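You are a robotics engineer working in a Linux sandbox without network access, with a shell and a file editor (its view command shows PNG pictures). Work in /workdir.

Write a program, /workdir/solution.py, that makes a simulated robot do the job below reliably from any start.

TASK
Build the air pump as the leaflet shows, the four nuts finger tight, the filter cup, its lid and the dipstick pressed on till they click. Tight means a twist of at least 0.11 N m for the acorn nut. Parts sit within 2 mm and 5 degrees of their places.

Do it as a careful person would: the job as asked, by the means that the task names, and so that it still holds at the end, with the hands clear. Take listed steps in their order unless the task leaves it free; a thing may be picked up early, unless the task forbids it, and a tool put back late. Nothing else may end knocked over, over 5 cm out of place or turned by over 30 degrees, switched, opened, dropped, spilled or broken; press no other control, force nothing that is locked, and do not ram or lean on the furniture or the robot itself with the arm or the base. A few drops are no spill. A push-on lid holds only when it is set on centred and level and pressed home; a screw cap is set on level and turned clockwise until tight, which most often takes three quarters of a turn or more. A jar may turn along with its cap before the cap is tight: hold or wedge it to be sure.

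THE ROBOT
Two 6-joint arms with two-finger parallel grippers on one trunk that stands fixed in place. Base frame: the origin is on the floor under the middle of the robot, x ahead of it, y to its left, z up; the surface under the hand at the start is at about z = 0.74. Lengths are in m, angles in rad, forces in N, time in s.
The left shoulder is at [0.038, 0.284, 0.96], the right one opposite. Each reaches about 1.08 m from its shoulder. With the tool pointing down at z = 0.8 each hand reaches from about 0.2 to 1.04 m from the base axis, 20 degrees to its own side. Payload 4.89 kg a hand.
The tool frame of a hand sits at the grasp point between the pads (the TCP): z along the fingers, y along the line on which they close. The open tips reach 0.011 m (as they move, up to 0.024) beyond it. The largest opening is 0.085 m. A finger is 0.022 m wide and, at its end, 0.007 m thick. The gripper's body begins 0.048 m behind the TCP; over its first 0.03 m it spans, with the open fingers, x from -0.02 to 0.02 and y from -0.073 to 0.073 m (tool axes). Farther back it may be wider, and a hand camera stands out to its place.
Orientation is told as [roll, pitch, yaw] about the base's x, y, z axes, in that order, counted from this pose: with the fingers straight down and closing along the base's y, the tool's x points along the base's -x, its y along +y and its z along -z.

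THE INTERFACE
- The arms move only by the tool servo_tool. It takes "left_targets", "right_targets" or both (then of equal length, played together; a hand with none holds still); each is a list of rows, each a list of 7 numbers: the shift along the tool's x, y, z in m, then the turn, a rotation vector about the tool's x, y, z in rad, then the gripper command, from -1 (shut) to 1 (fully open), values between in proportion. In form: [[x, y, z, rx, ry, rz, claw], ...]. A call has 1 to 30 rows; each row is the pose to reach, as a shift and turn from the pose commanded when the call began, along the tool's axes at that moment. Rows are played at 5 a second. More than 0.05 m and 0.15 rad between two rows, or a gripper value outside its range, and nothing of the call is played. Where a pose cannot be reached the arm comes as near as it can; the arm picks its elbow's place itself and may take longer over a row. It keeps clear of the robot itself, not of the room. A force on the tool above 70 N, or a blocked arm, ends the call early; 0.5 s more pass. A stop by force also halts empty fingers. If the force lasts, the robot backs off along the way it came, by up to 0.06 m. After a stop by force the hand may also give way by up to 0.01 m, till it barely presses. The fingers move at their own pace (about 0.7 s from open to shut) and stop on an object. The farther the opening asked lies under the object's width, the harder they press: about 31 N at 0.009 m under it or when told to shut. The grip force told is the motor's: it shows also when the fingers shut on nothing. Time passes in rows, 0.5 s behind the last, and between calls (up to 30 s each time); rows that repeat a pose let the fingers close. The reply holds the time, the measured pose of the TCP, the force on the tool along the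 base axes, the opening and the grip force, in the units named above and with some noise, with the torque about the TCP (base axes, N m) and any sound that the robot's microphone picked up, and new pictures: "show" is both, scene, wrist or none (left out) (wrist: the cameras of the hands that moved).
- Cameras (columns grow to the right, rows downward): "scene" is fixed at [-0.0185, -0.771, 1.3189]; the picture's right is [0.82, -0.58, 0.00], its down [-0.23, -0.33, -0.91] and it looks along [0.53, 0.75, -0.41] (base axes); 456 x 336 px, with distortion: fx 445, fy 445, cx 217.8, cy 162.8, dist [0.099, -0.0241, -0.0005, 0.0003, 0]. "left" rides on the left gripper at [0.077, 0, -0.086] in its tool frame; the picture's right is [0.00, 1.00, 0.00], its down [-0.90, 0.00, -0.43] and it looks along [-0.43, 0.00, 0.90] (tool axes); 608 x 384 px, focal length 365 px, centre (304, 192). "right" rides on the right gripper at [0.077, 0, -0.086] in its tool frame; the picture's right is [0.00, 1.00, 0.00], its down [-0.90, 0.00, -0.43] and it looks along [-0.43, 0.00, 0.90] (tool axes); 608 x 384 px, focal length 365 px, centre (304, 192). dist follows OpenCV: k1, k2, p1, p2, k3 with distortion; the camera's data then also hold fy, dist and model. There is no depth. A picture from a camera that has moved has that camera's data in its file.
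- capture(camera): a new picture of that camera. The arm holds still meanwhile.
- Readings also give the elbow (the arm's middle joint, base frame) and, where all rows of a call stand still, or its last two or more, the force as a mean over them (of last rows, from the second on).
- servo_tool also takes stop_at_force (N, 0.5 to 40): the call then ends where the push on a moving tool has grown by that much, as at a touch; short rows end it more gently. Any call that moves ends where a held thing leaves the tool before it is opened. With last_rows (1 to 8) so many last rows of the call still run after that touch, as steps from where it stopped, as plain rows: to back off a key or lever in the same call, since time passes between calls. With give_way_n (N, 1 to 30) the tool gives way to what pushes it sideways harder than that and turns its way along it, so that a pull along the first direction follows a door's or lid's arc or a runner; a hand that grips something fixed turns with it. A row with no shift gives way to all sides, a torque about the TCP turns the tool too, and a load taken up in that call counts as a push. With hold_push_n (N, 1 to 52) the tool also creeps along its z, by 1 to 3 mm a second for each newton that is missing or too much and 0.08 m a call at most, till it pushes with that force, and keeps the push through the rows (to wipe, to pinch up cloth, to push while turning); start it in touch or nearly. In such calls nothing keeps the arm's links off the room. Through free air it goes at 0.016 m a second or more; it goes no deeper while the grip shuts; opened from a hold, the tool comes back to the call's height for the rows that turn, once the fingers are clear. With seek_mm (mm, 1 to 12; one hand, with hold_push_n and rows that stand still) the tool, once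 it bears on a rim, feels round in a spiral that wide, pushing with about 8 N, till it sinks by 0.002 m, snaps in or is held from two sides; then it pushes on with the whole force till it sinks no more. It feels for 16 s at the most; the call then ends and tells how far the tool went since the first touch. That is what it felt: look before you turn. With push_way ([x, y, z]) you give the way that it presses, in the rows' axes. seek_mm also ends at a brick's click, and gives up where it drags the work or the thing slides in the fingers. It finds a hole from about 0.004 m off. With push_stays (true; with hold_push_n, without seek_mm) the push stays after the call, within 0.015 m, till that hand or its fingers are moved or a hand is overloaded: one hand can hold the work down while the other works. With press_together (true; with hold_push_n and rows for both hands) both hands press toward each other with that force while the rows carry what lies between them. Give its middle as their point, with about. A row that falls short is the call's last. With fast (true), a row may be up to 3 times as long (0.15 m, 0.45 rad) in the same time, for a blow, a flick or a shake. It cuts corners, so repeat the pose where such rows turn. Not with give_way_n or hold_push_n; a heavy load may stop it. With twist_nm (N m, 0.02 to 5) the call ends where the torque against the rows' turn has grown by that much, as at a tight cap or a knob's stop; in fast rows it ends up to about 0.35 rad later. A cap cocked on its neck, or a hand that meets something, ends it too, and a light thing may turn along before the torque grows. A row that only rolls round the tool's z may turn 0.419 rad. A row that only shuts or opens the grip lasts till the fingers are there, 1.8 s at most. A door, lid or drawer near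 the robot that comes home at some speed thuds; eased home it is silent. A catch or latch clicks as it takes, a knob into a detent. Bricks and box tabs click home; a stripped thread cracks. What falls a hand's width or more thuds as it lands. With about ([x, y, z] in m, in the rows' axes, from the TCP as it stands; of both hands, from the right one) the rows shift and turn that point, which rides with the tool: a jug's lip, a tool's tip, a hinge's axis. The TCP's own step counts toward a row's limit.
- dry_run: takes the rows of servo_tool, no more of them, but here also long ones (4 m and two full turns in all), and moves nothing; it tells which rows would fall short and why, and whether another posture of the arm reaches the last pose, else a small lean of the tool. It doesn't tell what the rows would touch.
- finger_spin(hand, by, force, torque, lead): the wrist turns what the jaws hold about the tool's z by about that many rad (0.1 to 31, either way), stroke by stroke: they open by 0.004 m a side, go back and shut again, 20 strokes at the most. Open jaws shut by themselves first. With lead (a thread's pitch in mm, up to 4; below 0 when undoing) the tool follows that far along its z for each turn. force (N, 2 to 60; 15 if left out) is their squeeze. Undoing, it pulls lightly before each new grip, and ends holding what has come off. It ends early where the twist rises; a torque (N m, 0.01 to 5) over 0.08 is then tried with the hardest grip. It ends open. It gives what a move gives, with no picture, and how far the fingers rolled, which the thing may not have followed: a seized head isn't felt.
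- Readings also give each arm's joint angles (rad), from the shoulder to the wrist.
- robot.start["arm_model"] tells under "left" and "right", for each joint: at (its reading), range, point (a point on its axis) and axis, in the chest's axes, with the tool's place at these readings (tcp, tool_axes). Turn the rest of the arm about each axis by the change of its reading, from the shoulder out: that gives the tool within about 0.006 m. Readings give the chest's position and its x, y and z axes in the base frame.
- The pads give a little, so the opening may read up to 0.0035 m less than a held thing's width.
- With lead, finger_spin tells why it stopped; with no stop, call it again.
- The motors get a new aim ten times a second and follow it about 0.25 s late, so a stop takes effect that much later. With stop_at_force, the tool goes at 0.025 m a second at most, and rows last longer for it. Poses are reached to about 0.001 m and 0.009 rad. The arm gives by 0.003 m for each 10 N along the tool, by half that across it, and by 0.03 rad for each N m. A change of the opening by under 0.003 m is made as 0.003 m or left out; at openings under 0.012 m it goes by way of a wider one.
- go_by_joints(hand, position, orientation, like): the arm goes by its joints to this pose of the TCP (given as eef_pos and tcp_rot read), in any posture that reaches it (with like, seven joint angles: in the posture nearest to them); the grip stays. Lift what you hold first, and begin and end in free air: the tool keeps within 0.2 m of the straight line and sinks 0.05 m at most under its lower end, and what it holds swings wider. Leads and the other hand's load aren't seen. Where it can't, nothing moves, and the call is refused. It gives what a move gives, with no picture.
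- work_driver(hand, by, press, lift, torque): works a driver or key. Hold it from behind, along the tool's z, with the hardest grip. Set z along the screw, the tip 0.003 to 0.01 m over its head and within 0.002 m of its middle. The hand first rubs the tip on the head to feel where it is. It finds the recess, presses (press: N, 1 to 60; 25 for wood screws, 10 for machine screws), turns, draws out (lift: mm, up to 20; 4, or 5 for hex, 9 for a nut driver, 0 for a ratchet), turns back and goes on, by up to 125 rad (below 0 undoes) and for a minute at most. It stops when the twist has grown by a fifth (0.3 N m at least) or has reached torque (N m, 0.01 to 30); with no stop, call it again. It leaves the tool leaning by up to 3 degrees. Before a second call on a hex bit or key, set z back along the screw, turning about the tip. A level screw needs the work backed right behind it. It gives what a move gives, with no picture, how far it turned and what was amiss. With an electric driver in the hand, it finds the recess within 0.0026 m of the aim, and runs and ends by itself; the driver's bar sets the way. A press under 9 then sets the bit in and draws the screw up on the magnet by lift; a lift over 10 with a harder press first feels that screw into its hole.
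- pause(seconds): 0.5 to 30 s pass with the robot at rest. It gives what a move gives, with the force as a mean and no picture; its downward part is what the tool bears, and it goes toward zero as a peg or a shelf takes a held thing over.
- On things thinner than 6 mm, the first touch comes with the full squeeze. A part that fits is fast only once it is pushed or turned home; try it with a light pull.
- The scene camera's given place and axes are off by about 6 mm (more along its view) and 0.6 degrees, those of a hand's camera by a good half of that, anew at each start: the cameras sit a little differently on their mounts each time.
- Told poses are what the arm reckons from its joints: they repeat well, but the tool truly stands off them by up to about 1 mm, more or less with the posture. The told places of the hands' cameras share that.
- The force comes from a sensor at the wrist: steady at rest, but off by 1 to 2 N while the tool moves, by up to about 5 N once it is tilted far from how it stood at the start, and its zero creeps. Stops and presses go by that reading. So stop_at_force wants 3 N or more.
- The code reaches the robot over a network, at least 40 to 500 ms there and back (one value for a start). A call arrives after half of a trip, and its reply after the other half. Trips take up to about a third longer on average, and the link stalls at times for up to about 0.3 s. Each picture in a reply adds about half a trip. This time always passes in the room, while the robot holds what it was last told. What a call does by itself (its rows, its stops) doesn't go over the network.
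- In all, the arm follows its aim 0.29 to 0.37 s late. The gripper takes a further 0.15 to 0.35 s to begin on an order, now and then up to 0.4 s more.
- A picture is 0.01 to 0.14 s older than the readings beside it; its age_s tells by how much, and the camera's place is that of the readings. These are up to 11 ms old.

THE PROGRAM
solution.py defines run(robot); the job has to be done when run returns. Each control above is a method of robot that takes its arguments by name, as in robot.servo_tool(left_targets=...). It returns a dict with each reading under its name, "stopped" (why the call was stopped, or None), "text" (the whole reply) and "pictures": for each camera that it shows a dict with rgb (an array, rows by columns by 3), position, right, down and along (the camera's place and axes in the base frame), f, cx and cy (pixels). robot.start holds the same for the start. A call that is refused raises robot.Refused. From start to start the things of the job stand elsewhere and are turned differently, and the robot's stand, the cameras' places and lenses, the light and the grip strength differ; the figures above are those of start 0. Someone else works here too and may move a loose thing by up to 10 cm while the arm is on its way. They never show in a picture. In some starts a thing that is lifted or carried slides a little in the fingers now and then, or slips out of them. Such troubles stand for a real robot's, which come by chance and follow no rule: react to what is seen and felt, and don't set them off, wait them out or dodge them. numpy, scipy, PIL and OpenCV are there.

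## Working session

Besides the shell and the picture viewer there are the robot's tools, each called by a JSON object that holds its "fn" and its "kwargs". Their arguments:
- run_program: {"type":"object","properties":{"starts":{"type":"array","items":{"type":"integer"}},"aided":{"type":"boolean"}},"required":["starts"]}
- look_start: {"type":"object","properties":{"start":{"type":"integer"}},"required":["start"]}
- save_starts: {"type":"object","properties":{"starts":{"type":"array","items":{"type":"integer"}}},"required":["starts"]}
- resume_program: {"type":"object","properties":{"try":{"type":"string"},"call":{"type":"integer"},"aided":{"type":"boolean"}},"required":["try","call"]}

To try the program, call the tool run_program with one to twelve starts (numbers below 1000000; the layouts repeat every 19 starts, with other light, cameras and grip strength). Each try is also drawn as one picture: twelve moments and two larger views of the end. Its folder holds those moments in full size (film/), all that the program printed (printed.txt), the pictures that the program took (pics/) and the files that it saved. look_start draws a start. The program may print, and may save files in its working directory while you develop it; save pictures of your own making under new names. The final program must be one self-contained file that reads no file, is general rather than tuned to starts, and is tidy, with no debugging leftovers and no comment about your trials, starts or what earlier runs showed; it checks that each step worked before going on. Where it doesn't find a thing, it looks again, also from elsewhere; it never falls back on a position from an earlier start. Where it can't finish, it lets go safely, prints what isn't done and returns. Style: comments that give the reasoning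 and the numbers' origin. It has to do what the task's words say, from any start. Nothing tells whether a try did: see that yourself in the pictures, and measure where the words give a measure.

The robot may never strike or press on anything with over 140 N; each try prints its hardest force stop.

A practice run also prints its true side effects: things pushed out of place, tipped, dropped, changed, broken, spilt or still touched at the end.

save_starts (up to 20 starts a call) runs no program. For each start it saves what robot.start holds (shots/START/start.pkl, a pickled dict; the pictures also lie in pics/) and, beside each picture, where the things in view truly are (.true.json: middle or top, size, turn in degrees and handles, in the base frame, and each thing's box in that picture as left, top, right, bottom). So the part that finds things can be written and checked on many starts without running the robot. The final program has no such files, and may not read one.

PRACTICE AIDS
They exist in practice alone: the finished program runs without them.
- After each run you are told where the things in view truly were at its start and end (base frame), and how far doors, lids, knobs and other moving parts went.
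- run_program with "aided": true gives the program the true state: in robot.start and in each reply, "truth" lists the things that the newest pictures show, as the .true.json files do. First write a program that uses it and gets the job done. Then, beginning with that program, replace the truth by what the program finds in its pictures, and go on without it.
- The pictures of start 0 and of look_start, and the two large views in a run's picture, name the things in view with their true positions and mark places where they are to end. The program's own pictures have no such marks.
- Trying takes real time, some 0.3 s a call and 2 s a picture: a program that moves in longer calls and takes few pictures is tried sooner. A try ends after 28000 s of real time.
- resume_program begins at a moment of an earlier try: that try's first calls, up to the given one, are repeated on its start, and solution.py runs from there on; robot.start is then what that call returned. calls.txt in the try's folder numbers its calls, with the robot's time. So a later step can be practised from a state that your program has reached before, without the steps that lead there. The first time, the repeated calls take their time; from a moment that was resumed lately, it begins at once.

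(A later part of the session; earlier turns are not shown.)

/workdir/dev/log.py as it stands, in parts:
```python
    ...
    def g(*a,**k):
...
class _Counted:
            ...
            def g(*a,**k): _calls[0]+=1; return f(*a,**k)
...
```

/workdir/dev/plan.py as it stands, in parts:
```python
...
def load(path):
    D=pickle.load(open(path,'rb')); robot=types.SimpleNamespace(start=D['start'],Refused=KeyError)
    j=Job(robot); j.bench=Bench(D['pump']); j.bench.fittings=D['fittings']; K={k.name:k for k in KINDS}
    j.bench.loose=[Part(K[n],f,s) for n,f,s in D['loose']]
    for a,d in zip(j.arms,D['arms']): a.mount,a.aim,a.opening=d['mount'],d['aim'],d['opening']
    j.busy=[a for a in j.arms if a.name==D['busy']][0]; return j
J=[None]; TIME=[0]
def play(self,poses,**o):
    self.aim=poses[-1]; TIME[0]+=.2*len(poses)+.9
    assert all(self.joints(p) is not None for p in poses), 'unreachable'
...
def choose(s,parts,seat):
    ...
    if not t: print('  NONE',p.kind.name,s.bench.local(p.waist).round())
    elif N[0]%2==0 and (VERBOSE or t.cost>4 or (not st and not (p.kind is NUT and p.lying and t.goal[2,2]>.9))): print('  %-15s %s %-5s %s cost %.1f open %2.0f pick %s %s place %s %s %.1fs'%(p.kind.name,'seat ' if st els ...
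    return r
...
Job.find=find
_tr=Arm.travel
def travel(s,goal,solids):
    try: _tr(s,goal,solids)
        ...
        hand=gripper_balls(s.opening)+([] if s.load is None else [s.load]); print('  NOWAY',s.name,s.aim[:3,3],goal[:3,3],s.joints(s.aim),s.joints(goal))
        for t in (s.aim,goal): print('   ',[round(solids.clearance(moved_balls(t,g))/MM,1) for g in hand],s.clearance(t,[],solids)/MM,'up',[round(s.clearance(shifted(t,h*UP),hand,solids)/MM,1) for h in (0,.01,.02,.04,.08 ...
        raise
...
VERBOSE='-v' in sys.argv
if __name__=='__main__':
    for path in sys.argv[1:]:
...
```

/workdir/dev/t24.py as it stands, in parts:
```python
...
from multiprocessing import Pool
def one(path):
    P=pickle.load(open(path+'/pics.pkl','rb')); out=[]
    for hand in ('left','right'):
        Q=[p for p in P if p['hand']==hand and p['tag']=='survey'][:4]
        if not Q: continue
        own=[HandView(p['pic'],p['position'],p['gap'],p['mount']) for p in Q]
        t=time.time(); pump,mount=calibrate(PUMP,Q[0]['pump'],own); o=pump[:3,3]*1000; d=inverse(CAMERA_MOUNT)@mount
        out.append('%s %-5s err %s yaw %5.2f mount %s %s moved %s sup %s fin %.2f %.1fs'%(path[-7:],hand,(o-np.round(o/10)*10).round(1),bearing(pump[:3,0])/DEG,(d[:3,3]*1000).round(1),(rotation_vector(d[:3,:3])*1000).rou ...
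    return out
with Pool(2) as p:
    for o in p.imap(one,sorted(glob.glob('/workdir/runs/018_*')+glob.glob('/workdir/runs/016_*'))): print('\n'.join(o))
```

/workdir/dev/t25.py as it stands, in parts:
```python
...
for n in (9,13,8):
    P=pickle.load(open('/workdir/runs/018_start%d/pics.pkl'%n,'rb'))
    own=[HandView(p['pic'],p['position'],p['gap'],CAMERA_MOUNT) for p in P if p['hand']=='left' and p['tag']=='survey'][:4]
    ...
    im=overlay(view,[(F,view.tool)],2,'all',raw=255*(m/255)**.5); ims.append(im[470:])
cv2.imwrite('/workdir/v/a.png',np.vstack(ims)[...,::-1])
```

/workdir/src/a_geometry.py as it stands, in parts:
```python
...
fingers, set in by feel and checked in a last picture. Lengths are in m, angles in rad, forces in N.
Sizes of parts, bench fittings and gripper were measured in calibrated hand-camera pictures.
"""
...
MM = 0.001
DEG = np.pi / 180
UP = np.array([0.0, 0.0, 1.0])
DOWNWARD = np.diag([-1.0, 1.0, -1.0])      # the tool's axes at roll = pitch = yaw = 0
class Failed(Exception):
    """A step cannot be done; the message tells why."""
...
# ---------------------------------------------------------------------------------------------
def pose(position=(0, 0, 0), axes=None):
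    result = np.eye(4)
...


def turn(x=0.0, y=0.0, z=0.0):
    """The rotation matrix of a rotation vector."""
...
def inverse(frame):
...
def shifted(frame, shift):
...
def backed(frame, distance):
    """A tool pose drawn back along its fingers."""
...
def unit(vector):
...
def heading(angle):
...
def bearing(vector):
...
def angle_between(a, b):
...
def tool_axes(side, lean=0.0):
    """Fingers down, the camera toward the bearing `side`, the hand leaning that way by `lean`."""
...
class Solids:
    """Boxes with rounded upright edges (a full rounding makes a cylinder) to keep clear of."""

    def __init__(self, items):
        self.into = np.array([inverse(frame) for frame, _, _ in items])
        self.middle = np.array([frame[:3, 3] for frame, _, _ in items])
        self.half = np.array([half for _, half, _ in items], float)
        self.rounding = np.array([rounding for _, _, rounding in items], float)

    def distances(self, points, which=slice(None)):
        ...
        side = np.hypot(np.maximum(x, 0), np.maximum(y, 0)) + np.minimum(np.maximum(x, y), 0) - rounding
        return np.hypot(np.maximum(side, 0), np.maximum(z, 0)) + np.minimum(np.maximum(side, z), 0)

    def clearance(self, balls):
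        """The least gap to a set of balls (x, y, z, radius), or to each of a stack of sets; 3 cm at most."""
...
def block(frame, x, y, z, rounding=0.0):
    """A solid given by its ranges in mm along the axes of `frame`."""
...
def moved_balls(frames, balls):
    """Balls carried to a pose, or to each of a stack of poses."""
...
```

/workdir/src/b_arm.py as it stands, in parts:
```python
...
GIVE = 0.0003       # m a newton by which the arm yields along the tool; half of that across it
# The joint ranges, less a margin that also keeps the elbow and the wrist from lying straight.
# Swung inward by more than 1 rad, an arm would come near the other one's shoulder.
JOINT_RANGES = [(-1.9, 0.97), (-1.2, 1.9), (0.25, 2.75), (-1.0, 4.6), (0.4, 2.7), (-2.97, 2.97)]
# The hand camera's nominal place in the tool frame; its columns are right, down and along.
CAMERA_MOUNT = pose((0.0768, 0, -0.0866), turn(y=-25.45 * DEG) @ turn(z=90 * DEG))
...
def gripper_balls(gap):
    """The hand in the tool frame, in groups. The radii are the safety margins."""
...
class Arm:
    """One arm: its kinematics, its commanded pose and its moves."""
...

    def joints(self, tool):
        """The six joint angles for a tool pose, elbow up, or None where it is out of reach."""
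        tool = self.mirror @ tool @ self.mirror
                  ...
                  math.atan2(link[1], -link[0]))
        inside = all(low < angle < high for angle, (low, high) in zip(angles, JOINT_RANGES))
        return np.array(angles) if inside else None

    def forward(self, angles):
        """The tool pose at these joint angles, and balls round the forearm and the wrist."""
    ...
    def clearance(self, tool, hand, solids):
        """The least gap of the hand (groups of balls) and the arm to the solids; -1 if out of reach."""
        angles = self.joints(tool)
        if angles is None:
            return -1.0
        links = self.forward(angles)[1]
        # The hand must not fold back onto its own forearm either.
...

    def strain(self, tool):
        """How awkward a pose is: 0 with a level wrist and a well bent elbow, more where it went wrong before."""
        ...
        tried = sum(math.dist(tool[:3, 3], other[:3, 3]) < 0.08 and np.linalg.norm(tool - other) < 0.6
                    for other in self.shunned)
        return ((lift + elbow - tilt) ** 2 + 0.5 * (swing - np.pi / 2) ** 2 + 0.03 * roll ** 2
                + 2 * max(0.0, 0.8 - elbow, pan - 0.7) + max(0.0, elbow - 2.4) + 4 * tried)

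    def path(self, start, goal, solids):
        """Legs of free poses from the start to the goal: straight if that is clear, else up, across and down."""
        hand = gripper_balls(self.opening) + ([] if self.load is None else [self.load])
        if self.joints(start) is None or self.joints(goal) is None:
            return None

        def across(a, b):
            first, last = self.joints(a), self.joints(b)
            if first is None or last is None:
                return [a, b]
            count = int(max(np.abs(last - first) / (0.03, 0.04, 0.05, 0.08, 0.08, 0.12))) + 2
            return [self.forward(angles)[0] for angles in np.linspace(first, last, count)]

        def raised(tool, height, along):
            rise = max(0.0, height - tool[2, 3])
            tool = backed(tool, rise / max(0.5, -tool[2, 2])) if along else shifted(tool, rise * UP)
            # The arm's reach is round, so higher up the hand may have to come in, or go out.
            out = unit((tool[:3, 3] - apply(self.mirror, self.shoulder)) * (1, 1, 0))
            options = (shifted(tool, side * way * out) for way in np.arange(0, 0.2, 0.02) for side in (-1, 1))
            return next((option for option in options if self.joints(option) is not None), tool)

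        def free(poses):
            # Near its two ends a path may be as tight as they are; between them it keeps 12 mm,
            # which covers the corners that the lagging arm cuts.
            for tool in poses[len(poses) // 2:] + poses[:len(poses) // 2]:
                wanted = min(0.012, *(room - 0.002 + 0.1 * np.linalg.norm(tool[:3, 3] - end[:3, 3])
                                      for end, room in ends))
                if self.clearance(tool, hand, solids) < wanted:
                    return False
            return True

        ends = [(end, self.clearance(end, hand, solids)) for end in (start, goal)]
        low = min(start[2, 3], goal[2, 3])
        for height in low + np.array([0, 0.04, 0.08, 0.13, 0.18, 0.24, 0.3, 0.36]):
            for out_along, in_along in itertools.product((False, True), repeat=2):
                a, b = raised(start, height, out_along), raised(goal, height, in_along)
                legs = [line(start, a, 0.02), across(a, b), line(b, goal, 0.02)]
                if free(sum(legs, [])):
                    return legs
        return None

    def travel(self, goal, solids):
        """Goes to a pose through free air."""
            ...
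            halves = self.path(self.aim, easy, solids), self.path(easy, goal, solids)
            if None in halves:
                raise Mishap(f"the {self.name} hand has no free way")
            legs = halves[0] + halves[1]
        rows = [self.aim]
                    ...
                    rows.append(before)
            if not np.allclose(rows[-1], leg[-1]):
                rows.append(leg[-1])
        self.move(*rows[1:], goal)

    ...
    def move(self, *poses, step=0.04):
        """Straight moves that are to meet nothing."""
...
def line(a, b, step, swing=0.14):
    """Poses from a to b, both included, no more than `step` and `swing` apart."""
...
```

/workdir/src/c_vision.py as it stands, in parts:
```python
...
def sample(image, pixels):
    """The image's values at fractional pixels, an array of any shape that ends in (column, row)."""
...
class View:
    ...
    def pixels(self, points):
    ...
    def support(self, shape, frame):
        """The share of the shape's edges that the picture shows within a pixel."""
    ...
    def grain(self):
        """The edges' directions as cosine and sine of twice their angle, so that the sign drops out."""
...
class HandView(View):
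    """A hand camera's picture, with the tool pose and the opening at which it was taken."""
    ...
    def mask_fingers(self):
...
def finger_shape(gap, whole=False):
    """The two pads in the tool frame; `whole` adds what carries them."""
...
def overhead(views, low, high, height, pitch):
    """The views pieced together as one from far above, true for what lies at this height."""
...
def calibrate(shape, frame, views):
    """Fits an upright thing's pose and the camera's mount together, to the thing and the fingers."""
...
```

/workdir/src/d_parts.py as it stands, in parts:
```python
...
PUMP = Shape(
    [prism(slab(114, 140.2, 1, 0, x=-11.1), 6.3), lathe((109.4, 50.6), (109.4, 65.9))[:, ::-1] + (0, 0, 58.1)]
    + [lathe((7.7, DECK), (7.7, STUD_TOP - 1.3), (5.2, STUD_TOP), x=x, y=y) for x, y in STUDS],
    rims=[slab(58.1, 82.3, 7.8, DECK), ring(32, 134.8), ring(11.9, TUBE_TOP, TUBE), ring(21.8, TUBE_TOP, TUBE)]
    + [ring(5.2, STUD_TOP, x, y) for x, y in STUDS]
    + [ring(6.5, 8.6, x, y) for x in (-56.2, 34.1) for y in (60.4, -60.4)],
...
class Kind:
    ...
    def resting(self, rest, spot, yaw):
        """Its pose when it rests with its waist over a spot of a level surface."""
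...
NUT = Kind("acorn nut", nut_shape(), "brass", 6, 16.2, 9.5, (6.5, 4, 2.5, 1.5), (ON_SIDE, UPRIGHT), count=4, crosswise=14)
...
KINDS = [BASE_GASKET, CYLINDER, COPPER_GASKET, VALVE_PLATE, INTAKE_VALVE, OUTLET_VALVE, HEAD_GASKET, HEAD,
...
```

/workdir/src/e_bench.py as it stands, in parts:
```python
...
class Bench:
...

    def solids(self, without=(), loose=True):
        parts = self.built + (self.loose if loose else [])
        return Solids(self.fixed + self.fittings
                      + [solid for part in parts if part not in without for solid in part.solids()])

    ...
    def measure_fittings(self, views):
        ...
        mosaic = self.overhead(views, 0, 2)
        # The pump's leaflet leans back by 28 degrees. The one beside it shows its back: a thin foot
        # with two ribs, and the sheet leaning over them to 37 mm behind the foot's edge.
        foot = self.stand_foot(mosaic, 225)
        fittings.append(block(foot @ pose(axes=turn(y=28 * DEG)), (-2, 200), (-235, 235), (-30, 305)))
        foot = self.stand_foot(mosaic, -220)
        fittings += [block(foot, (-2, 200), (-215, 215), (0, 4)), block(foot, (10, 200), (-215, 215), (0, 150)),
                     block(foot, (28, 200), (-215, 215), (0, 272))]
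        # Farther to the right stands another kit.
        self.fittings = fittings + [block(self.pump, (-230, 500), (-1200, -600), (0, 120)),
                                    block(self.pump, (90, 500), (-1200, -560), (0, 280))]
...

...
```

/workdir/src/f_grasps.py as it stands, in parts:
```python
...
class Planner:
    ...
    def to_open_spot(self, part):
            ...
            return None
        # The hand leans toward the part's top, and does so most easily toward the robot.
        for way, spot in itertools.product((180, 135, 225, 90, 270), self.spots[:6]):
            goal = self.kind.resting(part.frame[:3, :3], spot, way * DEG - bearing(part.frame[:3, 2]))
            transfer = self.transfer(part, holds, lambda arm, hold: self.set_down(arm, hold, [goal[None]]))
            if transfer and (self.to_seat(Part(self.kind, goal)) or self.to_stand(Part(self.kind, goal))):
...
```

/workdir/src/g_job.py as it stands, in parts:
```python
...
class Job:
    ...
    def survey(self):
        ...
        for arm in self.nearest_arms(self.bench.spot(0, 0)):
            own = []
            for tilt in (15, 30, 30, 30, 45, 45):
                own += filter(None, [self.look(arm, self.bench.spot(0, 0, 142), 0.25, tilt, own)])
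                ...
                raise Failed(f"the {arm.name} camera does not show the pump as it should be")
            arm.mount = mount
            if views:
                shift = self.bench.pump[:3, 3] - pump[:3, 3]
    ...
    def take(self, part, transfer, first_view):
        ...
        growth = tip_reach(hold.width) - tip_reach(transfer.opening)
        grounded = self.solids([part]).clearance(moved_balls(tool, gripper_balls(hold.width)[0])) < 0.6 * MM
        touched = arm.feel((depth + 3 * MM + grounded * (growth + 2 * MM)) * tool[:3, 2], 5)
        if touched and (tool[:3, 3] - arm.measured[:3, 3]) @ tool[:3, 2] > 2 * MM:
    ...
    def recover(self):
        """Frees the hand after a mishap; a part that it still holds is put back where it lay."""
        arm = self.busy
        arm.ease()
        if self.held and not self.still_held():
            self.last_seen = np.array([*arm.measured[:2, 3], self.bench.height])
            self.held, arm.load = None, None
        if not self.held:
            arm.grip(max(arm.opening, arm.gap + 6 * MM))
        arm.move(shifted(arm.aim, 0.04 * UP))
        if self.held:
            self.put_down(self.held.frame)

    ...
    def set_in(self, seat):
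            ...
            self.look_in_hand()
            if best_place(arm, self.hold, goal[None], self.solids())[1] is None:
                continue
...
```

```bash
cd /workdir && python3 - <<'E'
p='src/g_job.py'; s=open(p).read()
a=s.index("            own = []\n"); b=s.index("            arm.mount = mount\n")
s=s[:a]+'''            own, agreement = [], 0
            for tilt in (15, 30, 30, 30, 45, 45):
                own += filter(None, [self.look(arm, self.bench.spot(0, 0, 142), 0.25, tilt, own)])
                if len(own) >= 4:
                    pump, mount = calibrate(PUMP, self.bench.pump, own)
                    agreement = np.median([min(view.support(PUMP, pump), view.support(finger_shape(view.gap), view.tool))
                                           for view in own])
                    if agreement > 0.7:     # a true fit has about 0.8 of its edges borne out
                        break
            if agreement < 0.5:
                raise Failed(f"the {arm.name} camera does not show the pump as it should be")
'''+s[b:]
open(p,'w').write(s)
p='src/b_arm.py'; s=open(p).read()
s=s.replace('''                    for other in self.shunned)
        return (''','''                    for other in self.shunned)
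        if tried > 2:
            return np.inf
        return (''')
s=s.replace('''            if None in halves:
                raise''','''            if None in halves:
                self.shunned += [goal] * 2
                raise''')
open(p,'w').write(s)
p='src/f_grasps.py'; s=open(p).read()
a=s.index("        # The hand leans toward the part's top, and"); b=s.index("            transfer = self.transfer(part, holds, lambda arm, hold: self.set_down(arm, hold, [goal[None]]))")
s=s[:a]+'''        # To take it on, the hand leans toward the part's top; the easiest such postures are tried first.
        options = [(min(arm.strain(pose(spot, tool_axes(way + side * np.pi, (0.5 - side) * 80 * DEG)))
                        for arm in self.arms for side in (0, 1)) + 0.15 * number, way, spot)
                   for number, spot in enumerate(self.spots) for way in np.arange(0, 360, 45) * DEG]
        for _, way, spot in sorted(options, key=lambda option: option[0])[:40]:
            goal = self.kind.resting(part.frame[:3, :3], spot, way - bearing(part.frame[:3, 2]))
'''+s[b:]
open(p,'w').write(s)
p='dev/plan.py'; s=open(p).read()
a=s.index("        for t in (s.aim,goal): print("); b=s.index("        raise\nArm.travel")
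s=s[:a]+"        if VERBOSE:\n    "+s[a:b]+s[b:]
a=s.index("if __name__=='__main__':")
s=s[:a]+'''def one(path):
    import io,contextlib
    out=io.StringIO()
    with contextlib.redirect_stdout(out):
        j=load(glob.glob('/workdir/runs/%s/bench.pkl'%path)[0]); t=time.time(); print(path,j.bench.pump[:2,3]); TIME[0]=N[0]=0
        try: j.build(); j.withdraw()
        except Failed as e: print('  FAILED',e)
        print('  cpu %.0f sim %.0f transfers %d'%(time.time()-t,TIME[0],N[0]//2))
    return out.getvalue()
if __name__=='__main__':
    from multiprocessing import Pool
    paths=[a for a in sys.argv[1:] if a!='-v']
    if paths==['all']: paths=list({int(p.split('start')[1].split('/')[0])%19:p.split('/')[3] for p in sorted(glob.glob('/workdir/runs/*/bench.pkl'))}.values())
    with Pool(2) as p:
        for o in p.imap(one,paths): print(o,end='',flush=True)
'''
s=s.replace("(VERBOSE or t.cost>4 or (not st and not (p.kind is NUT and p.lying and t.goal[2,2]>.9)))","(VERBOSE or t.cost>(4.5 if st else 7.5))")
open(p,'w').write(s)
E
cd dev; OMP_NUM_THREADS=1 timeout 570 python3 plan.py all > /tmp/plan.txt 2>&1; uniq /tmp/plan.txt | sed 's/  */ /g' | cut -c1-170 | head -90
```

```text
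016_start2 [0.49 0.03]
 FAILED no camera can be brought to the base gasket
 cpu 1 sim 0 transfers 0
016_start4 [ 0.44 -0.02]
 acorn nut bench right cost 7.7 open 28 pick [-140. -15. 7.] side 90 lean 36 place [-140. -15. 0.] side 110 lean 54 0.5s
 NOWAY right [ 0.33 -0.05 0.81] [ 0.3 -0.04 0.82] [0.55 0.25 2.24 2.41 1.41 1.06] [0.71 0.23 2.26 2.49 1.57 0.36]
Trying again: the right hand has no free way.
 NOWAY right [ 0.33 -0.05 0.81] [ 0.3 -0.04 0.82] [0.55 0.25 2.24 2.41 1.41 1.06] [ 0.71 0.23 2.26 2.49 1.57 -0.68]
Trying again: the right hand has no free way.
 NONE dipstick [ 120. -260. 12.]
 FAILED there is no way to grip the dipstick where it lies
 cpu 63 sim 637 transfers 31
016_start6 [0.59 0.03]
 copper gasket seat left cost 4.9 open 85 pick [-37. 304. 20.] side 177 lean 13 place +6 side 180 lean 9 0.2s
Trying again: the filter cup does not go onto its seat.
 dipstick seat right cost 4.6 open 32 pick [-167. -159. 11.] side 134 lean 45 place +0 side -0 lean 45 0.4s
 cpu 62 sim 736 transfers 33
016_start7 [0.69 0.03]
 acorn nut bench left cost 7.6 open 28 pick [ -86. -218. 8.] side 21 lean 36 place [-140. -75. 0.] side -90 lean 54 0.4s
 acorn nut bench right rough cost 7.8 open 28 pick [ 85. -183. 7.] side-165 lean 15 place [ -50. -141. 7.] side 37 lean 15 2.6s
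 NOWAY right [ 0.77 -0.15 0.79] [ 0.64 -0.12 0.78] [ 0.17 0.77 1.54 2.57 1.55 -0.09] [0.31 0.76 1.44 1.95 1.66 2.81]
Trying again: the right hand has no free way.
 NONE filter element [102. -55. 17.]
 FAILED there is no way to grip the filter element where it lies
 cpu 62 sim 557 transfers 24
018_start0 [0.54 0.08]
 intake valve bench right cost 7.9 open 23 pick [ 97. -294. 8.] side 112 lean 36 place [-155. -225. 0.] side 130 lean 54 0.3s
 cpu 62 sim 682 transfers 29
018_start1 [ 0.44 -0.02]
 NOWAY left [ 0.44 -0.14 0.79] [ 0.3 -0.01 0.78] [0.78 0.69 1.58 2.27 1.57 0.51] [0.78 0.38 2.19 2.57 1.57 0.39]
Trying again: the left hand has no free way.
 NOWAY left [ 0.44 -0.14 0.79] [0.35 0.7 1.12] [0.78 0.69 1.59 2.28 1.57 0.51] [-1.11 -0.27 1.86 1.59 1.57 -1.11]
Trying again: the left hand has no free way.
 acorn nut bench right cost 7.8 open 28 pick [-125. -120. 7.] side -45 lean 36 place [-140. -60. 0.] side 130 lean 54 1.2s
 NOWAY right [ 0.44 -0.14 0.79] [ 0.32 -0.14 0.78] [ 0.34 0.32 2.23 2.55 1.57 -2.81] [ 0.47 0.19 2.49 2.68 1.57 -0.19]
Trying again: the right hand has no free way.
 NOWAY right [ 0.44 -0.14 0.79] [ 0.32 -0.14 0.78] [0.34 0.32 2.23 2.55 1.57 0.34] [0.47 0.19 2.49 2.68 1.57 2.95]
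Trying again: the right hand has no free way.
 acorn nut bench right cost 7.8 open 28 pick [-125. -120. 7.] side -45 lean 36 place [-140. -60. 0.] side 130 lean 54 0.8s
 NONE acorn nut [ 92. -69. 7.]
 FAILED there is no way to grip the acorn nut where it lies
 cpu 105 sim 524 transfers 25
018_start10 [0.54 0.13]
 NONE acorn nut [102. -39. 7.]
 FAILED there is no way to grip the acorn nut where it lies
 cpu 33 sim 424 transfers 19
018_start11 [ 0.44 -0.02]
 acorn nut bench right cost 7.5 open 28 pick [-46. -97. 7.] side-160 lean 36 place [-140. 60. 0.] side 90 lean 54 0.2s
 acorn nut bench right cost 7.5 open 28 pick [ -50. -270. 7.] side 90 lean 36 place [-140. -195. 0.] side 130 lean 54 0.6s
Trying again: the filter cup does not go onto its seat.
 dipstick seat right cost 5.0 open 32 pick [-140. -75. 10.] side 135 lean 45 place +0 side-165 lean 45 0.3s
 cpu 52 sim 676 transfers 30
018_start12 [0.79 0.23]
 acorn nut bench right cost 7.5 open 28 pick [ 62. -429. 7.] side-112 lean 36 place [ -50. -165. 0.] side 110 lean 54 0.3s
 NONE filter element [ 96. -40. 17.]
 FAILED there is no way to grip the filter element where it lies
 cpu 48 sim 532 transfers 24
018_start14 [ 0.44 -0.02]
 NOWAY right [ 0.32 -0.03 0.82] [ 0.44 -0.02 1. ] [0.68 0.25 2.23 2.47 1.57 0.86] [ 0.56 0.16 1.77 1.93 1.57 -1.01]
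Trying again: the right hand has no free way.
 NOWAY right [ 0.32 -0.03 0.82] [ 0.44 -0.02 1. ] [0.68 0.25 2.23 2.47 1.57 0.86] [ 0.56 0.16 1.77 1.93 1.57 -1.01]
Trying again: the right hand has no free way.
 NOWAY right [ 0.32 -0.03 0.82] [ 0.44 -0.02 1. ] [0.68 0.25 2.23 2.47 1.57 0.86] [ 0.56 0.16 1.77 1.93 1.57 -1.01]
Trying again: the right hand has no free way.
 NOWAY right [ 0.32 -0.03 0.82] [ 0.44 -0.02 1. ] [0.68 0.25 2.23 2.47 1.57 0.86] [ 0.56 0.16 1.77 1.93 1.57 -1.01]
Trying again: the right hand has no free way.
 NOWAY right [ 0.32 -0.03 0.82] [ 0.44 -0.02 1. ] [0.68 0.25 2.23 2.47 1.57 0.86] [ 0.56 0.16 1.77 1.93 1.57 -1.01]
Trying again: the right hand has no free way.
 NOWAY right [ 0.32 -0.03 0.82] [ 0.44 -0.02 1. ] [0.68 0.25 2.23 2.47 1.57 0.86] [ 0.56 0.16 1.77 1.93 1.57 -1.01]
Trying again: the right hand has no free way.
 NOWAY right [ 0.32 -0.03 0.82] [ 0.44 -0.02 1. ] [0.68 0.25 2.23 2.47 1.57 0.86] [ 0.56 0.16 1.77 1.93 1.57 -1.01]
Trying again: the right hand has no free way.
 NOWAY right [ 0.32 -0.03 0.82] [ 0.44 -0.02 1. ] [0.68 0.25 2.23 2.47 1.57 0.86] [ 0.56 0.16 1.77 1.93 1.57 -1.01]
Trying again: the right hand has no free way.
 NOWAY right [ 0.32 -0.03 0.82] [ 0.44 -0.02 1. ] [0.68 0.25 2.23 2.47 1.57 0.86] [ 0.56 0.16 1.77 1.93 1.57 -1.01]
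Trying again: the right hand has no free way.
 NOWAY right [ 0.32 -0.03 0.82] [ 0.44 -0.02 1. ] [0.68 0.25 2.23 2.47 1.57 0.86] [ 0.56 0.16 1.77 1.93 1.57 -1.01]
Trying again: the right hand has no free way.
 NOWAY right [ 0.32 -0.03 0.82] [ 0.44 -0.02 1. ] [0.68 0.25 2.23 2.47 1.57 0.86] [ 0.56 0.16 1.77 1.93 1.57 -1.01]
Trying again: the right hand has no free way.
 NOWAY right [ 0.32 -0.03 0.82] [ 0.44 -0.02 1. ] [0.68 0.25 2.23 2.47 1.57 0.86] [ 0.56 0.16 1.77 1.93 1.57 -1.01]
Trying again: the right hand has no free way.
 FAILED the finned cylinder could not be fitted
 cpu 26 sim 203 transfers 13
018_start15 [0.49 0.03]
Trying again: the intake valve does not go onto its seat.
 intake valve seat left cost 4.5 open 29 pick [ 80. -217. 8.] side 180 lean 9 place +0 side -90 lean 9 1.1s
Trying again: the intake valve does not go onto its seat.
 intake valve seat left cost 6.9 open 29 pick [ 80. -217. 8.] side 180 lean 9 place +0 side -90 lean 9 1.3s
Trying again: the intake valve does not go onto its seat.
```

```bash
cd /workdir/dev && cat > t26.py <<'E'
from env import *
def survey_views(path):
    P=pickle.load(open(path+'/pics.pkl','rb')); D=pickle.load(open(path+'/bench.pkl','rb')); V=[]
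    for p in P:
        if p['tag']!='survey': continue
        a=D['arms'][p['hand']=='right']; early=np.abs(p['mount']-a['mount']).max()>1e-9
        V.append(HandView(p['pic'],p['position']+(a['offset'] if early else 0),p['gap'],a['mount']).mask_fingers())
    b=Bench(D['pump']); b.fittings=D['fittings']; return V,b
if __name__=='__main__':
    for path in sorted(glob.glob('/workdir/runs/01[68]*/bench.pkl')):
        D=pickle.load(open(path,'rb')); f=inverse(D['pump'])@D['fittings'][-5][0]; g=inverse(D['pump'])@D['fittings'][-6][0]
        print(path[14:25],'back %.0f %.1f'%(f[0,3]*1000-99,bearing(f[:3,0])/DEG),'own %.0f %.1f'%(g[0,3]*1000-87.4-64.5,bearing(g[:3,1])/DEG-90),end=' | ')
    ims=[]
    for n in ('018_start1','018_start12','016_start7','018_start3'):
        V,b=survey_views('/workdir/runs/'+n); m=overhead(V,b.spot(60,-520),b.spot(360,60),b.height+.004,.001)
        im=np.clip(m.rgb,0,255).astype(np.uint8).copy()
        for y in range(-500,60,100): cv2.putText(im,str(y),(0,60-y),0,.4,(255,0,0))
        ims.append(im)
    cv2.imwrite('/workdir/v/a.png',np.hstack(ims)[...,::-1])
E
python3 t26.py | cut -c1-900
```

```text
016_start2/ back 139 0.4 own 195 0.0 | 016_start4/ back 139 -0.4 own 125 -8.8 | 016_start6/ back 139 0.4 own 100 1.2 | 016_start7/ back 140 0.0 own 118 1.2 | 018_start0/ back 140 0.0 own 161 -4.8 | 018_start1/ back 139 0.0 own 110 -0.4 | 018_start10 back 137 -0.8 own 160 6.8 | 018_start11 back 140 0.0 own 118 -4.4 | 018_start12 back 140 0.0 own 127 0.4 | 018_start14 back 139 -0.4 own 155 -5.2 | 018_start15 back 140 0.0 own 131 0.0 | 018_start3/ back 140 0.0 own 177 2.4 | 018_start5/ back 139 -0.4 own 179 6.8 | 018_start8/ back 139 0.0 own 187 -4.0 | 
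```

View /workdir/v/a.png

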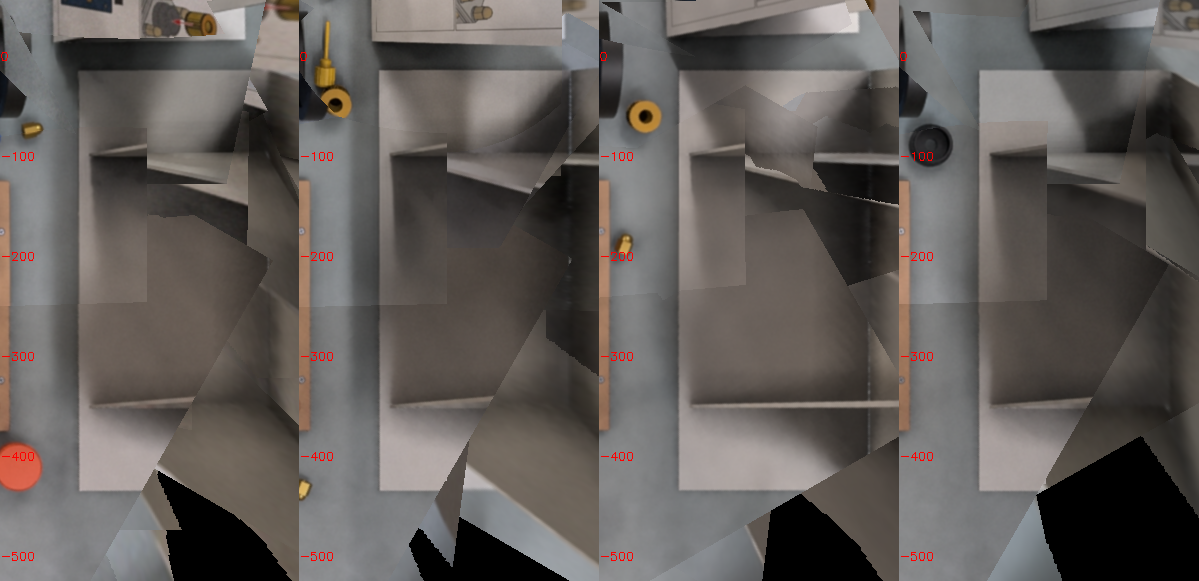

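```bash
cd /workdir/dev && cat > t27.py <<'E'
from t26 import *
S=[]
for n in ('018_start1','018_start12','016_start7','018_start3','018_start0','018_start5'):
    V,b=survey_views('/workdir/runs/'+n); S+=[(v,b) for v in V]
def sc(p,q):
    t=0
    for v,b in S:
        P=np.linspace(b.spot(*p),b.spot(*q),40); px=v.pixels(P); d=unit(px[-1]-px[0])@(1,1j)
        g=sample(v.grain[0],px)+1j*sample(v.grain[1],px); t+=(-(g*np.conj(d**2)).real).sum()
    return t
for y0 in (-94,-346):
    r=sorted([(sc((x,y,4),(x+dx,y,104)),x,y,dx) for x in (146,148,150,152,154) for y in (y0-2,y0,y0+2) for dx in range(0,90,4)])[::-1]; print([(round(a),*b) for a,*b in r[:4]])
r=sorted([(sc((x,-380,z),(x,-60,z)),x,z) for x in range(165,200,2) for z in range(255,290,2)])[::-1]; print('top',[(round(a),*b) for a,*b in r[:5]])
for y0 in (-12,-428):
  r=sorted([(sc((178+dx,y,70),(178,y,270)),y,dx) for y in range(y0-8,y0+9,2) for dx in range(60,150,4)])[::-1]; print('side',[(round(a),*b) for a,*b in r[:3]])
E
python3 t27.py | cut -c1-300
```

```text
[(1401, 152, -96, 28), (1384, 154, -96, 24), (1354, 154, -96, 28), (1333, 150, -96, 32)]
[(716, 150, -344, 28), (715, 148, -344, 32), (675, 152, -344, 24), (663, 146, -344, 36)]
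top [(0, 167, 263), (0, 165, 263), (0, 173, 261), (0, 165, 257), (0, 169, 263)]
side [(351, -10, 116), (343, -10, 112), (318, -10, 120)]
side [(9, -422, 108), (9, -432, 116), (9, -424, 108)]
```

```bash
cd /workdir && python3 - <<'E'
p='src/b_arm.py'; s=open(p).read()
a=s.index("# The joint ranges, less"); b=s.index("# The hand camera's nominal")
s=s[:a]+'''# The joint ranges, less a margin that also keeps the elbow and the wrist from lying straight.
# Swung inward by more than 1 rad, an arm would come near the other one's shoulder.
JOINT_RANGES = [(-2.0, 1.02), (-1.3, 1.9), (0.2, 2.82), (-1.1, 4.7), (0.3, 2.8), (-3.02, 3.02)]
'''+s[b:]
s=s.replace('''    def joints(self, tool):
        """The six joint angles for a tool pose, elbow up, or None where it is out of reach."""''','''    def joints(self, tool, margin=0.0):
        """The six joint angles for a tool pose, elbow up, or None where it is out of reach."""''')
s=s.replace("inside = all(low < angle < high for","inside = all(low + margin < angle < high - margin for")
s=s.replace('''        angles = self.joints(tool)
        if angles is None:
            return np.inf
        pan,''','''        angles = self.joints(tool, 0.08)     # the margin leaves room for small moves from there
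        if angles is None:
            return np.inf
        pan,''')
a=s.index("    def path(self"); b=s.index("    def travel(self")
s=s[:a]+'''    def path(self, start, goal, solids):
        """Legs of free poses from the start to the goal: direct if that is clear, else up, across and down."""
        hand = gripper_balls(self.opening) + ([] if self.load is None else [self.load])
        if self.joints(start) is None or self.joints(goal) is None:
            return None

        def room(tool):
            return self.clearance(tool, hand, solids)

        def escape(end, height):
            """A way up to a height: 3 cm upright or along the fingers, and then on so, or slanting off."""
            rise, least = height - end[2, 3], min(0.003, room(end) - 0.002)
            if rise < MM:
                return [end]
            ways = [UP, -end[:3, 2] / max(0.4, -end[2, 2])]
            slants = [UP + 0.4 * heading(side) for side in np.arange(8) * np.pi / 4]
            for first, second in [*zip(ways, ways), *itertools.product(ways, slants)]:
                bend = shifted(end, min(rise, 0.03) * first)
                top = shifted(bend, max(0, rise - 0.03) * second)
                if room(top) > 0.01:
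                    poses = line(end, bend, 0.015) + line(bend, top, 0.02)[1:]
                    if all(room(tool) > least for tool in poses):
                        return poses
            return None

        def across(a, b):
            """A way by the joints. It keeps 12 mm off, but near its ends it may be as tight as they are."""
            first, last = self.joints(a), self.joints(b)
            count = int(max(np.abs(last - first) / (0.03, 0.04, 0.05, 0.08, 0.08, 0.12))) + 2
            poses = [self.forward(angles)[0] for angles in np.linspace(first, last, count)]
            ends = [(end[:3, 3], room(end) - 0.002) for end in (a, b)]
            free = all(room(tool) > min(0.012, *(gap + 0.1 * math.dist(tool[:3, 3], end) for end, gap in ends))
                       for tool in poses[count // 2:] + poses[:count // 2])
            return poses if free else None

        for height in min(start[2, 3], goal[2, 3]) + np.array([0, 0.04, 0.08, 0.13, 0.18, 0.24, 0.3, 0.36]):
            up = escape(start, height)
            down = up and escape(goal, height)
            over = down and across(up[-1], down[-1])
            if over:
                return [up, over, down[::-1]]
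        return None

'''+s[b:]
s=s.replace('''            if not np.allclose(rows[-1], leg[-1]):
                rows.append(leg[-1])
        self.move(*rows[1:], goal)''','''            # The lagging arm would cut the corner, so it is given a row's time to get there.
            rows += leg[-1:] * 2 * (len(leg) > 1)
        self.move(*rows[1:])''')
open(p,'w').write(s)

p='src/e_bench.py'; s=open(p).read()
a=s.index("        # The pump's leaflet leans back"); b=s.index("        # Farther to the right")
s=s[:a]+'''        # The pump's leaflet leans back by 28 degrees.
        foot = self.stand_foot(mosaic, 225)
        fittings.append(block(foot @ pose(axes=turn(y=28 * DEG)), (-2, 200), (-235, 235), (-30, 305)))
        # The one beside it shows its back: a thin foot, two ribs, and the sheet leaning over them.
        foot = self.stand_foot(mosaic, -220)
        fittings += [block(foot, (-2, 200), (-215, 215), (0, 4)),
                     block(foot @ pose((0.038, 0, 0.27), turn(y=-30 * DEG)), (-8, 12), (-220, 220), (-320, 6))]
        fittings += [block(foot @ pose(axes=turn(y=15 * DEG)), (7, 100), (y - 8, y + 8), (0, 230)) for y in (125, -125)]
'''+s[b:]
s=s.replace('''    def solids(self, without=(), loose=True):
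        parts = self.built + (self.loose if loose else [])
        return Solids(self.fixed + self.fittings
                      + [solid for part in parts if part not in without for solid in part.solids()])''','''    def solids(self, without=(), loose=True, slack=0.0):
        parts = self.built + (self.loose if loose else [])
        return Solids(self.fixed + self.fittings
                      + [solid for part in parts if part not in without for solid in part.solids()], slack)''')
open(p,'w').write(s)

p='src/a_geometry.py'; s=open(p).read()
s=s.replace('''to keep clear of."""

    def __init__(self, items):
''','''to keep clear of.

    With `slack` they count as that much smaller all round.
    """

    def __init__(self, items, slack=0.0):
        self.slack = slack
''')
s=s.replace("+ np.minimum(np.maximum(side, z), 0)\n","+ np.minimum(np.maximum(side, z), 0) + self.slack\n")
open(p,'w').write(s)

p='src/g_job.py'; s=open(p).read()
s=s.replace('''        grounded = self.solids([part]).clearance(moved_balls(tool, gripper_balls(hold.width)[0])) < 0.6 * MM
''','''        tips = moved_balls(backed(tool, -1.5 * MM), gripper_balls(hold.width)[0])
        grounded = kind.height < 3 * MM and self.solids([part]).clearance(tips) < -0.5 * MM
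''')
s=s.replace('''        arm = self.busy
        for attempt in range(3):
            _, goal = release_pose(arm, self.hold, seat, self.solids())
            if goal is None:
                break
''','''        arm = self.busy
        # The part never sits in the fingers quite as planned. The last way is felt, so it may be a little tighter.
        tight = self.bench.solids(slack=1.5 * MM)
        for _ in range(3):
            _, goal = release_pose(arm, self.hold, seat, self.solids())
            if goal is None:
                _, goal = release_pose(arm, self.hold, seat, tight)
            if goal is None:
                break
''')
s=s.replace("if best_place(arm, self.hold, goal[None], self.solids())[1] is None:","if best_place(arm, self.hold, goal[None], tight)[1] is None:")
open(p,'w').write(s)
p='dev/plan.py'; s=open(p).read()
s=s.replace("K={k.name:k for k in KINDS}\n","""K={k.name:k for k in KINDS}
    F=list(D['fittings'])
    if len(F)==13:
        foot=F[-5][0]@pose((-.099,0,-.002))
        F[-4:-2]=[block(foot @ pose((0.038, 0, 0.27), turn(y=-30 * DEG)), (-8, 12), (-220, 220), (-320, 6))]+[block(foot @ pose(axes=turn(y=15 * DEG)), (7, 100), (y - 8, y + 8), (0, 230)) for y in (125, -125)]
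    j.bench.fittings=F
""")
s=s.replace("    j.busy=[a for a in j.arms if a.name==D['busy']][0]; return j","    for a in j.arms: a.aim=pose((0.35,0.7*a.side,1.12),tool_axes(np.pi))\n    j.busy=[a for a in j.arms if a.name==D['busy']][0]; return j")
open(p,'w').write(s)
E
cd dev; OMP_NUM_THREADS=1 timeout 578 python3 plan.py all > /tmp/plan.txt 2>&1; uniq /tmp/plan.txt | sed 's/  */ /g' | cut -c1-150 | awk '!s[$0]++' | head -70
```

```text
016_start2 [0.49 0.03]
 acorn nut bench right cost 7.8 open 28 pick [ 25. -412. 7.] side 152 lean 36 place [-125. -150. 0.] side 110 lean 54 0.4s
 FAILED missing filter cup
 cpu 35 sim 518 transfers 21
016_start4 [ 0.44 -0.02]
 acorn nut bench right cost 7.7 open 28 pick [-140. -15. 7.] side 90 lean 36 place [-140. -15. 0.] side 110 lean 54 0.4s
 dipstick seat right cost 5.2 open 32 pick [ -50. -150. 10.] side 135 lean 45 place +0 side 0 lean 45 0.2s
 NOWAY right [ 0.38 -0.16 0.79] [ 0.37 -0.02 0.88] [0.77 0.48 2.37 2.87 2.36 1.55] [ 0.91 0.38 2.35 3.28 2.16 -2.4 ]
Trying again: the right hand has no free way.
 dipstick seat left cost 5.6 open 32 pick [ -50. -150. 10.] side 135 lean 45 place +0 side -15 lean 45 0.5s
 cpu 54 sim 747 transfers 31
016_start6 [0.59 0.03]
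 copper gasket seat left cost 4.9 open 85 pick [-37. 304. 20.] side 177 lean 13 place +6 side 180 lean 9 0.2s
 dipstick seat right cost 4.6 open 32 pick [-167. -159. 11.] side 134 lean 45 place +0 side -0 lean 45 0.3s
 cpu 44 sim 627 transfers 26
016_start7 [0.69 0.03]
 acorn nut bench left cost 7.6 open 28 pick [ -86. -218. 8.] side 21 lean 36 place [-140. -75. 0.] side -90 lean 54 0.3s
 NOWAY right [ 0.79 -0.06 0.84] [ 0.79 -0.03 0.82] [0.24 0.89 1.09 2.03 1.39 1.82] [ 0.33 0.98 0.94 1.92 1.57 -2.81]
 NOWAY right [ 0.79 -0.06 0.88] [ 0.35 -0.7 1.12] [0.24 0.85 1.06 1.95 1.39 1.82] [-1.11 -0.27 1.86 1.59 1.57 -1.11]
 NOWAY left [ 0.8 -0.02 0.84] [ 0.79 -0.03 0.82] [0.4 1.03 0.79 1.87 1.63 0.92] [ 0.39 1.05 0.79 1.84 1.57 -2.75]
Trying again: the left hand has no free way.
 dipstick seat right cost 4.6 open 32 pick [ -50. -195. 10.] side 90 lean 45 place +0 side-180 lean 45 0.2s
 cpu 45 sim 705 transfers 28
018_start0 [0.54 0.08]
 cpu 46 sim 718 transfers 29
018_start1 [ 0.44 -0.02]
 NOWAY right [ 0.44 -0.14 0.79] [ 0.41 -0.15 0.78] [ 0.34 0.33 2.23 2.56 1.57 -2.81] [ 0.34 0.3 2.34 2.64 1.57 -0.32]
 FAILED no camera can be brought to the acorn nut
 cpu 112 sim 369 transfers 15
018_start10 [0.54 0.13]
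 NOWAY left [0.64 0.06 0.81] [0.67 0.12 0.81] [ 0.42 0.71 1.47 2.11 1.74 -1.14] [0.07 0.76 1.44 1.82 1.05 0.9 ]
 NONE acorn nut [102. -39. 7.]
 FAILED there is no way to grip the acorn nut where it lies
 cpu 39 sim 463 transfers 20
018_start11 [ 0.44 -0.02]
 acorn nut bench right cost 7.5 open 28 pick [-46. -97. 7.] side-160 lean 36 place [-140. 60. 0.] side 90 lean 54 0.2s
 dipstick seat right cost 4.9 open 32 pick [-140. -75. 10.] side 135 lean 45 place +0 side 180 lean 45 0.3s
 cpu 43 sim 694 transfers 29
018_start12 [0.79 0.23]
 acorn nut bench right cost 7.5 open 28 pick [ 62. -429. 7.] side-112 lean 36 place [ -50. -165. 0.] side 110 lean 54 0.3s
 NONE filter element [ 96. -40. 17.]
 FAILED there is no way to grip the filter element where it lies
 cpu 40 sim 561 transfers 24
018_start14 [ 0.44 -0.02]
 acorn nut bench left cost 7.7 open 28 pick [-140. 45. 7.] side 45 lean 36 place [-140. 45. 0.] side-130 lean 54 0.4s
 acorn nut bench right cost 8.0 open 28 pick [-140. -45. 7.] side 135 lean 54 place [-140. -45. 0.] side -70 lean 36 0.4s
 dipstick seat right cost 4.7 open 32 pick [ -33. -415. 13.] side -53 lean 45 place +4 side-180 lean 45 0.2s
 NOWAY right [ 0.44 -0.44 0.82] [ 0.38 -0.39 0.8 ] [-0.36 0.14 2.32 2.29 1.63 -0.35] [ 0.12 0.61 2.79 3.86 2.23 -2.26]
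 dipstick seat right cost 4.9 open 32 pick [ -33. -415. 13.] side 127 lean 45 place +0 side 0 lean 45 0.1s
 NOWAY right [ 0.4 -0.43 0.79] [ 0.37 -0.02 0.87] [-0.02 0.71 2.76 4.03 2.16 0.73] [ 0.91 0.39 2.34 3.29 2.16 -2.41]
 dipstick seat left cost 5.6 open 32 pick [ -50. -180. 10.] side 135 lean 45 place +0 side -15 lean 45 0.5s
 cpu 54 sim 766 transfers 31
018_start15 [0.49 0.03]
 cpu 45 sim 678 transfers 27
018_start3 [0.59 0.03]
 valve plate seat right cost 4.6 open 85 pick [-36. 191. 24.] side 174 lean 12 place +4 side-180 lean 9 0.1s
 dipstick seat right cost 5.0 open 32 pick [-115. -330. 10.] side 174 lean 45 place +0 side-180 lean 45 0.1s
 cpu 43 sim 638 transfers 27
018_start5 [0.49 0.08]
 NOWAY left [ 0.59 -0.11 0.79] [ 0.39 -0.07 0.78] [ 0.61 0.81 1.34 2.15 1.57 -2.14] [ 0.74 0.55 1.88 2.43 1.57 -0.83]
 acorn nut bench left cost 8.0 open 28 pick [-48. 93. 6.] side -77 lean 54 place [-140. 60. 0.] side 50 lean 36 0.3s
 dipstick seat left cost 4.9 open 32 pick [-140. -105. 10.] side 135 lean 45 place +0 side-180 lean 45 0.2s
 cpu 38 sim 661 transfers 28
018_start8 [0.54 0.08]
 cpu 51 sim 720 transfers 29
```

```bash
cd /workdir/dev && cat > t28.py <<'E'
import plan
from plan import *
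_t=Arm.travel; cnt=[0]
def travel(s,goal,solids):
    try: _tr(s,goal,solids)
    except Mishap:
        hand=gripper_balls(s.opening)+([] if s.load is None else [s.load]); b=J[0].bench
        for name,t in (('start',s.aim),('goal',goal)):
            if s.path(t,pose((0.55, 0.25 * s.side, 1.1), DOWNWARD),solids): continue
            print(' ',s.name,name,b.local(t[:3,3]).round(),'side %.0f lean %.0f'%(bearing(t[:3,0])/DEG,angle_between(t[:3,2],-UP)/DEG),s.joints(t),'up',[round(s.clearance(shifted(t,h*UP),hand,solids)/MM) for h in (0,.01,.02,.04,.06,.08,.1,.13,.2,.3)],'back',[round(s.clearance(backed(t,h),hand,solids)/MM) for h in (.01,.02,.04,.08,.13,.2,.3)])
        cnt[0]+=1
        if cnt[0]>=2: raise Failed('enough')
        raise
from plan import _tr
Arm.travel=travel
def one(p):
    J[0]=j=load('/workdir/runs/%s/bench.pkl'%p); cnt[0]=0
    try: j.build()
    except Failed as e: pass
from multiprocessing import Pool
with Pool(2) as P: P.map(one,['018_start1','016_start7','018_start5','018_start14','018_start10','016_start4'],1)
E
OMP_NUM_THREADS=1 python3 t28.py 2>&1 | grep "start \|goal " | sed 's/  */ /g' | cut -c1-220
```

```text
 right goal [102. -55. 82.] side -0 lean 0 [ 0.33 0.98 0.94 1.92 1.57 -2.81] up [3, -2, -7, -17, -17, -21, -13, 8, 30, -1000] back [-2, -7, -17, -21, 8, 30, -1000]
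 right start [104. -86. 136.] side 90 lean 10 [0.24 0.85 1.06 1.95 1.39 1.82] up [12, 7, 2, -7, -7, -5, -1, 16, 30, -1000] back [7, 2, -7, -5, 14, 30, 30]
 left start [ 95. -192. 54.] side 22 lean 0 [ 0.61 0.81 1.34 2.15 1.57 -2.14] up [11, 15, 11, 1, -9, -15, -17, -16, 30, 30] back [15, 11, 1, -15, -16, 30, 30]
 right goal [ -63. -374. 64.] side -53 lean 45 [ 0.12 0.61 2.79 3.86 2.23 -2.26] up [30, 30, 30, 30, 30, 30, 30, 30, 30, 30] back [30, 30, 30, 19, 2, -18, -36]
 right goal [-67. 0. 134.] side 0 lean 45 [ 0.91 0.39 2.34 3.29 2.16 -2.41] up [6, 12, 12, 12, 12, 16, 19, 25, 30, 30] back [13, 20, 30, -1000, -1000, -1000, -1000]
 right goal [-69. -0. 137.] side 0 lean 45 [ 0.91 0.38 2.35 3.28 2.16 -2.4 ] up [6, 12, 12, 12, 12, 16, 19, 25, 30, 30] back [13, 20, 30, -1000, -1000, -1000, -1000]
 right start [ 3. -124. 53.] side -0 lean 0 [ 0.34 0.33 2.23 2.56 1.57 -2.81] up [13, 4, 0, 0, 11, 21, 25, 30, 30, 30] back [4, 0, 0, 21, 30, 30, 30]
 left goal [126. -7. 66.] side -126 lean 36 [0.07 0.76 1.44 1.82 1.05 0.9 ] up [19, 17, 13, 3, -6, -15, -13, -12, -6, 30] back [16, 10, 2, 1, 19, 29, 30]
```

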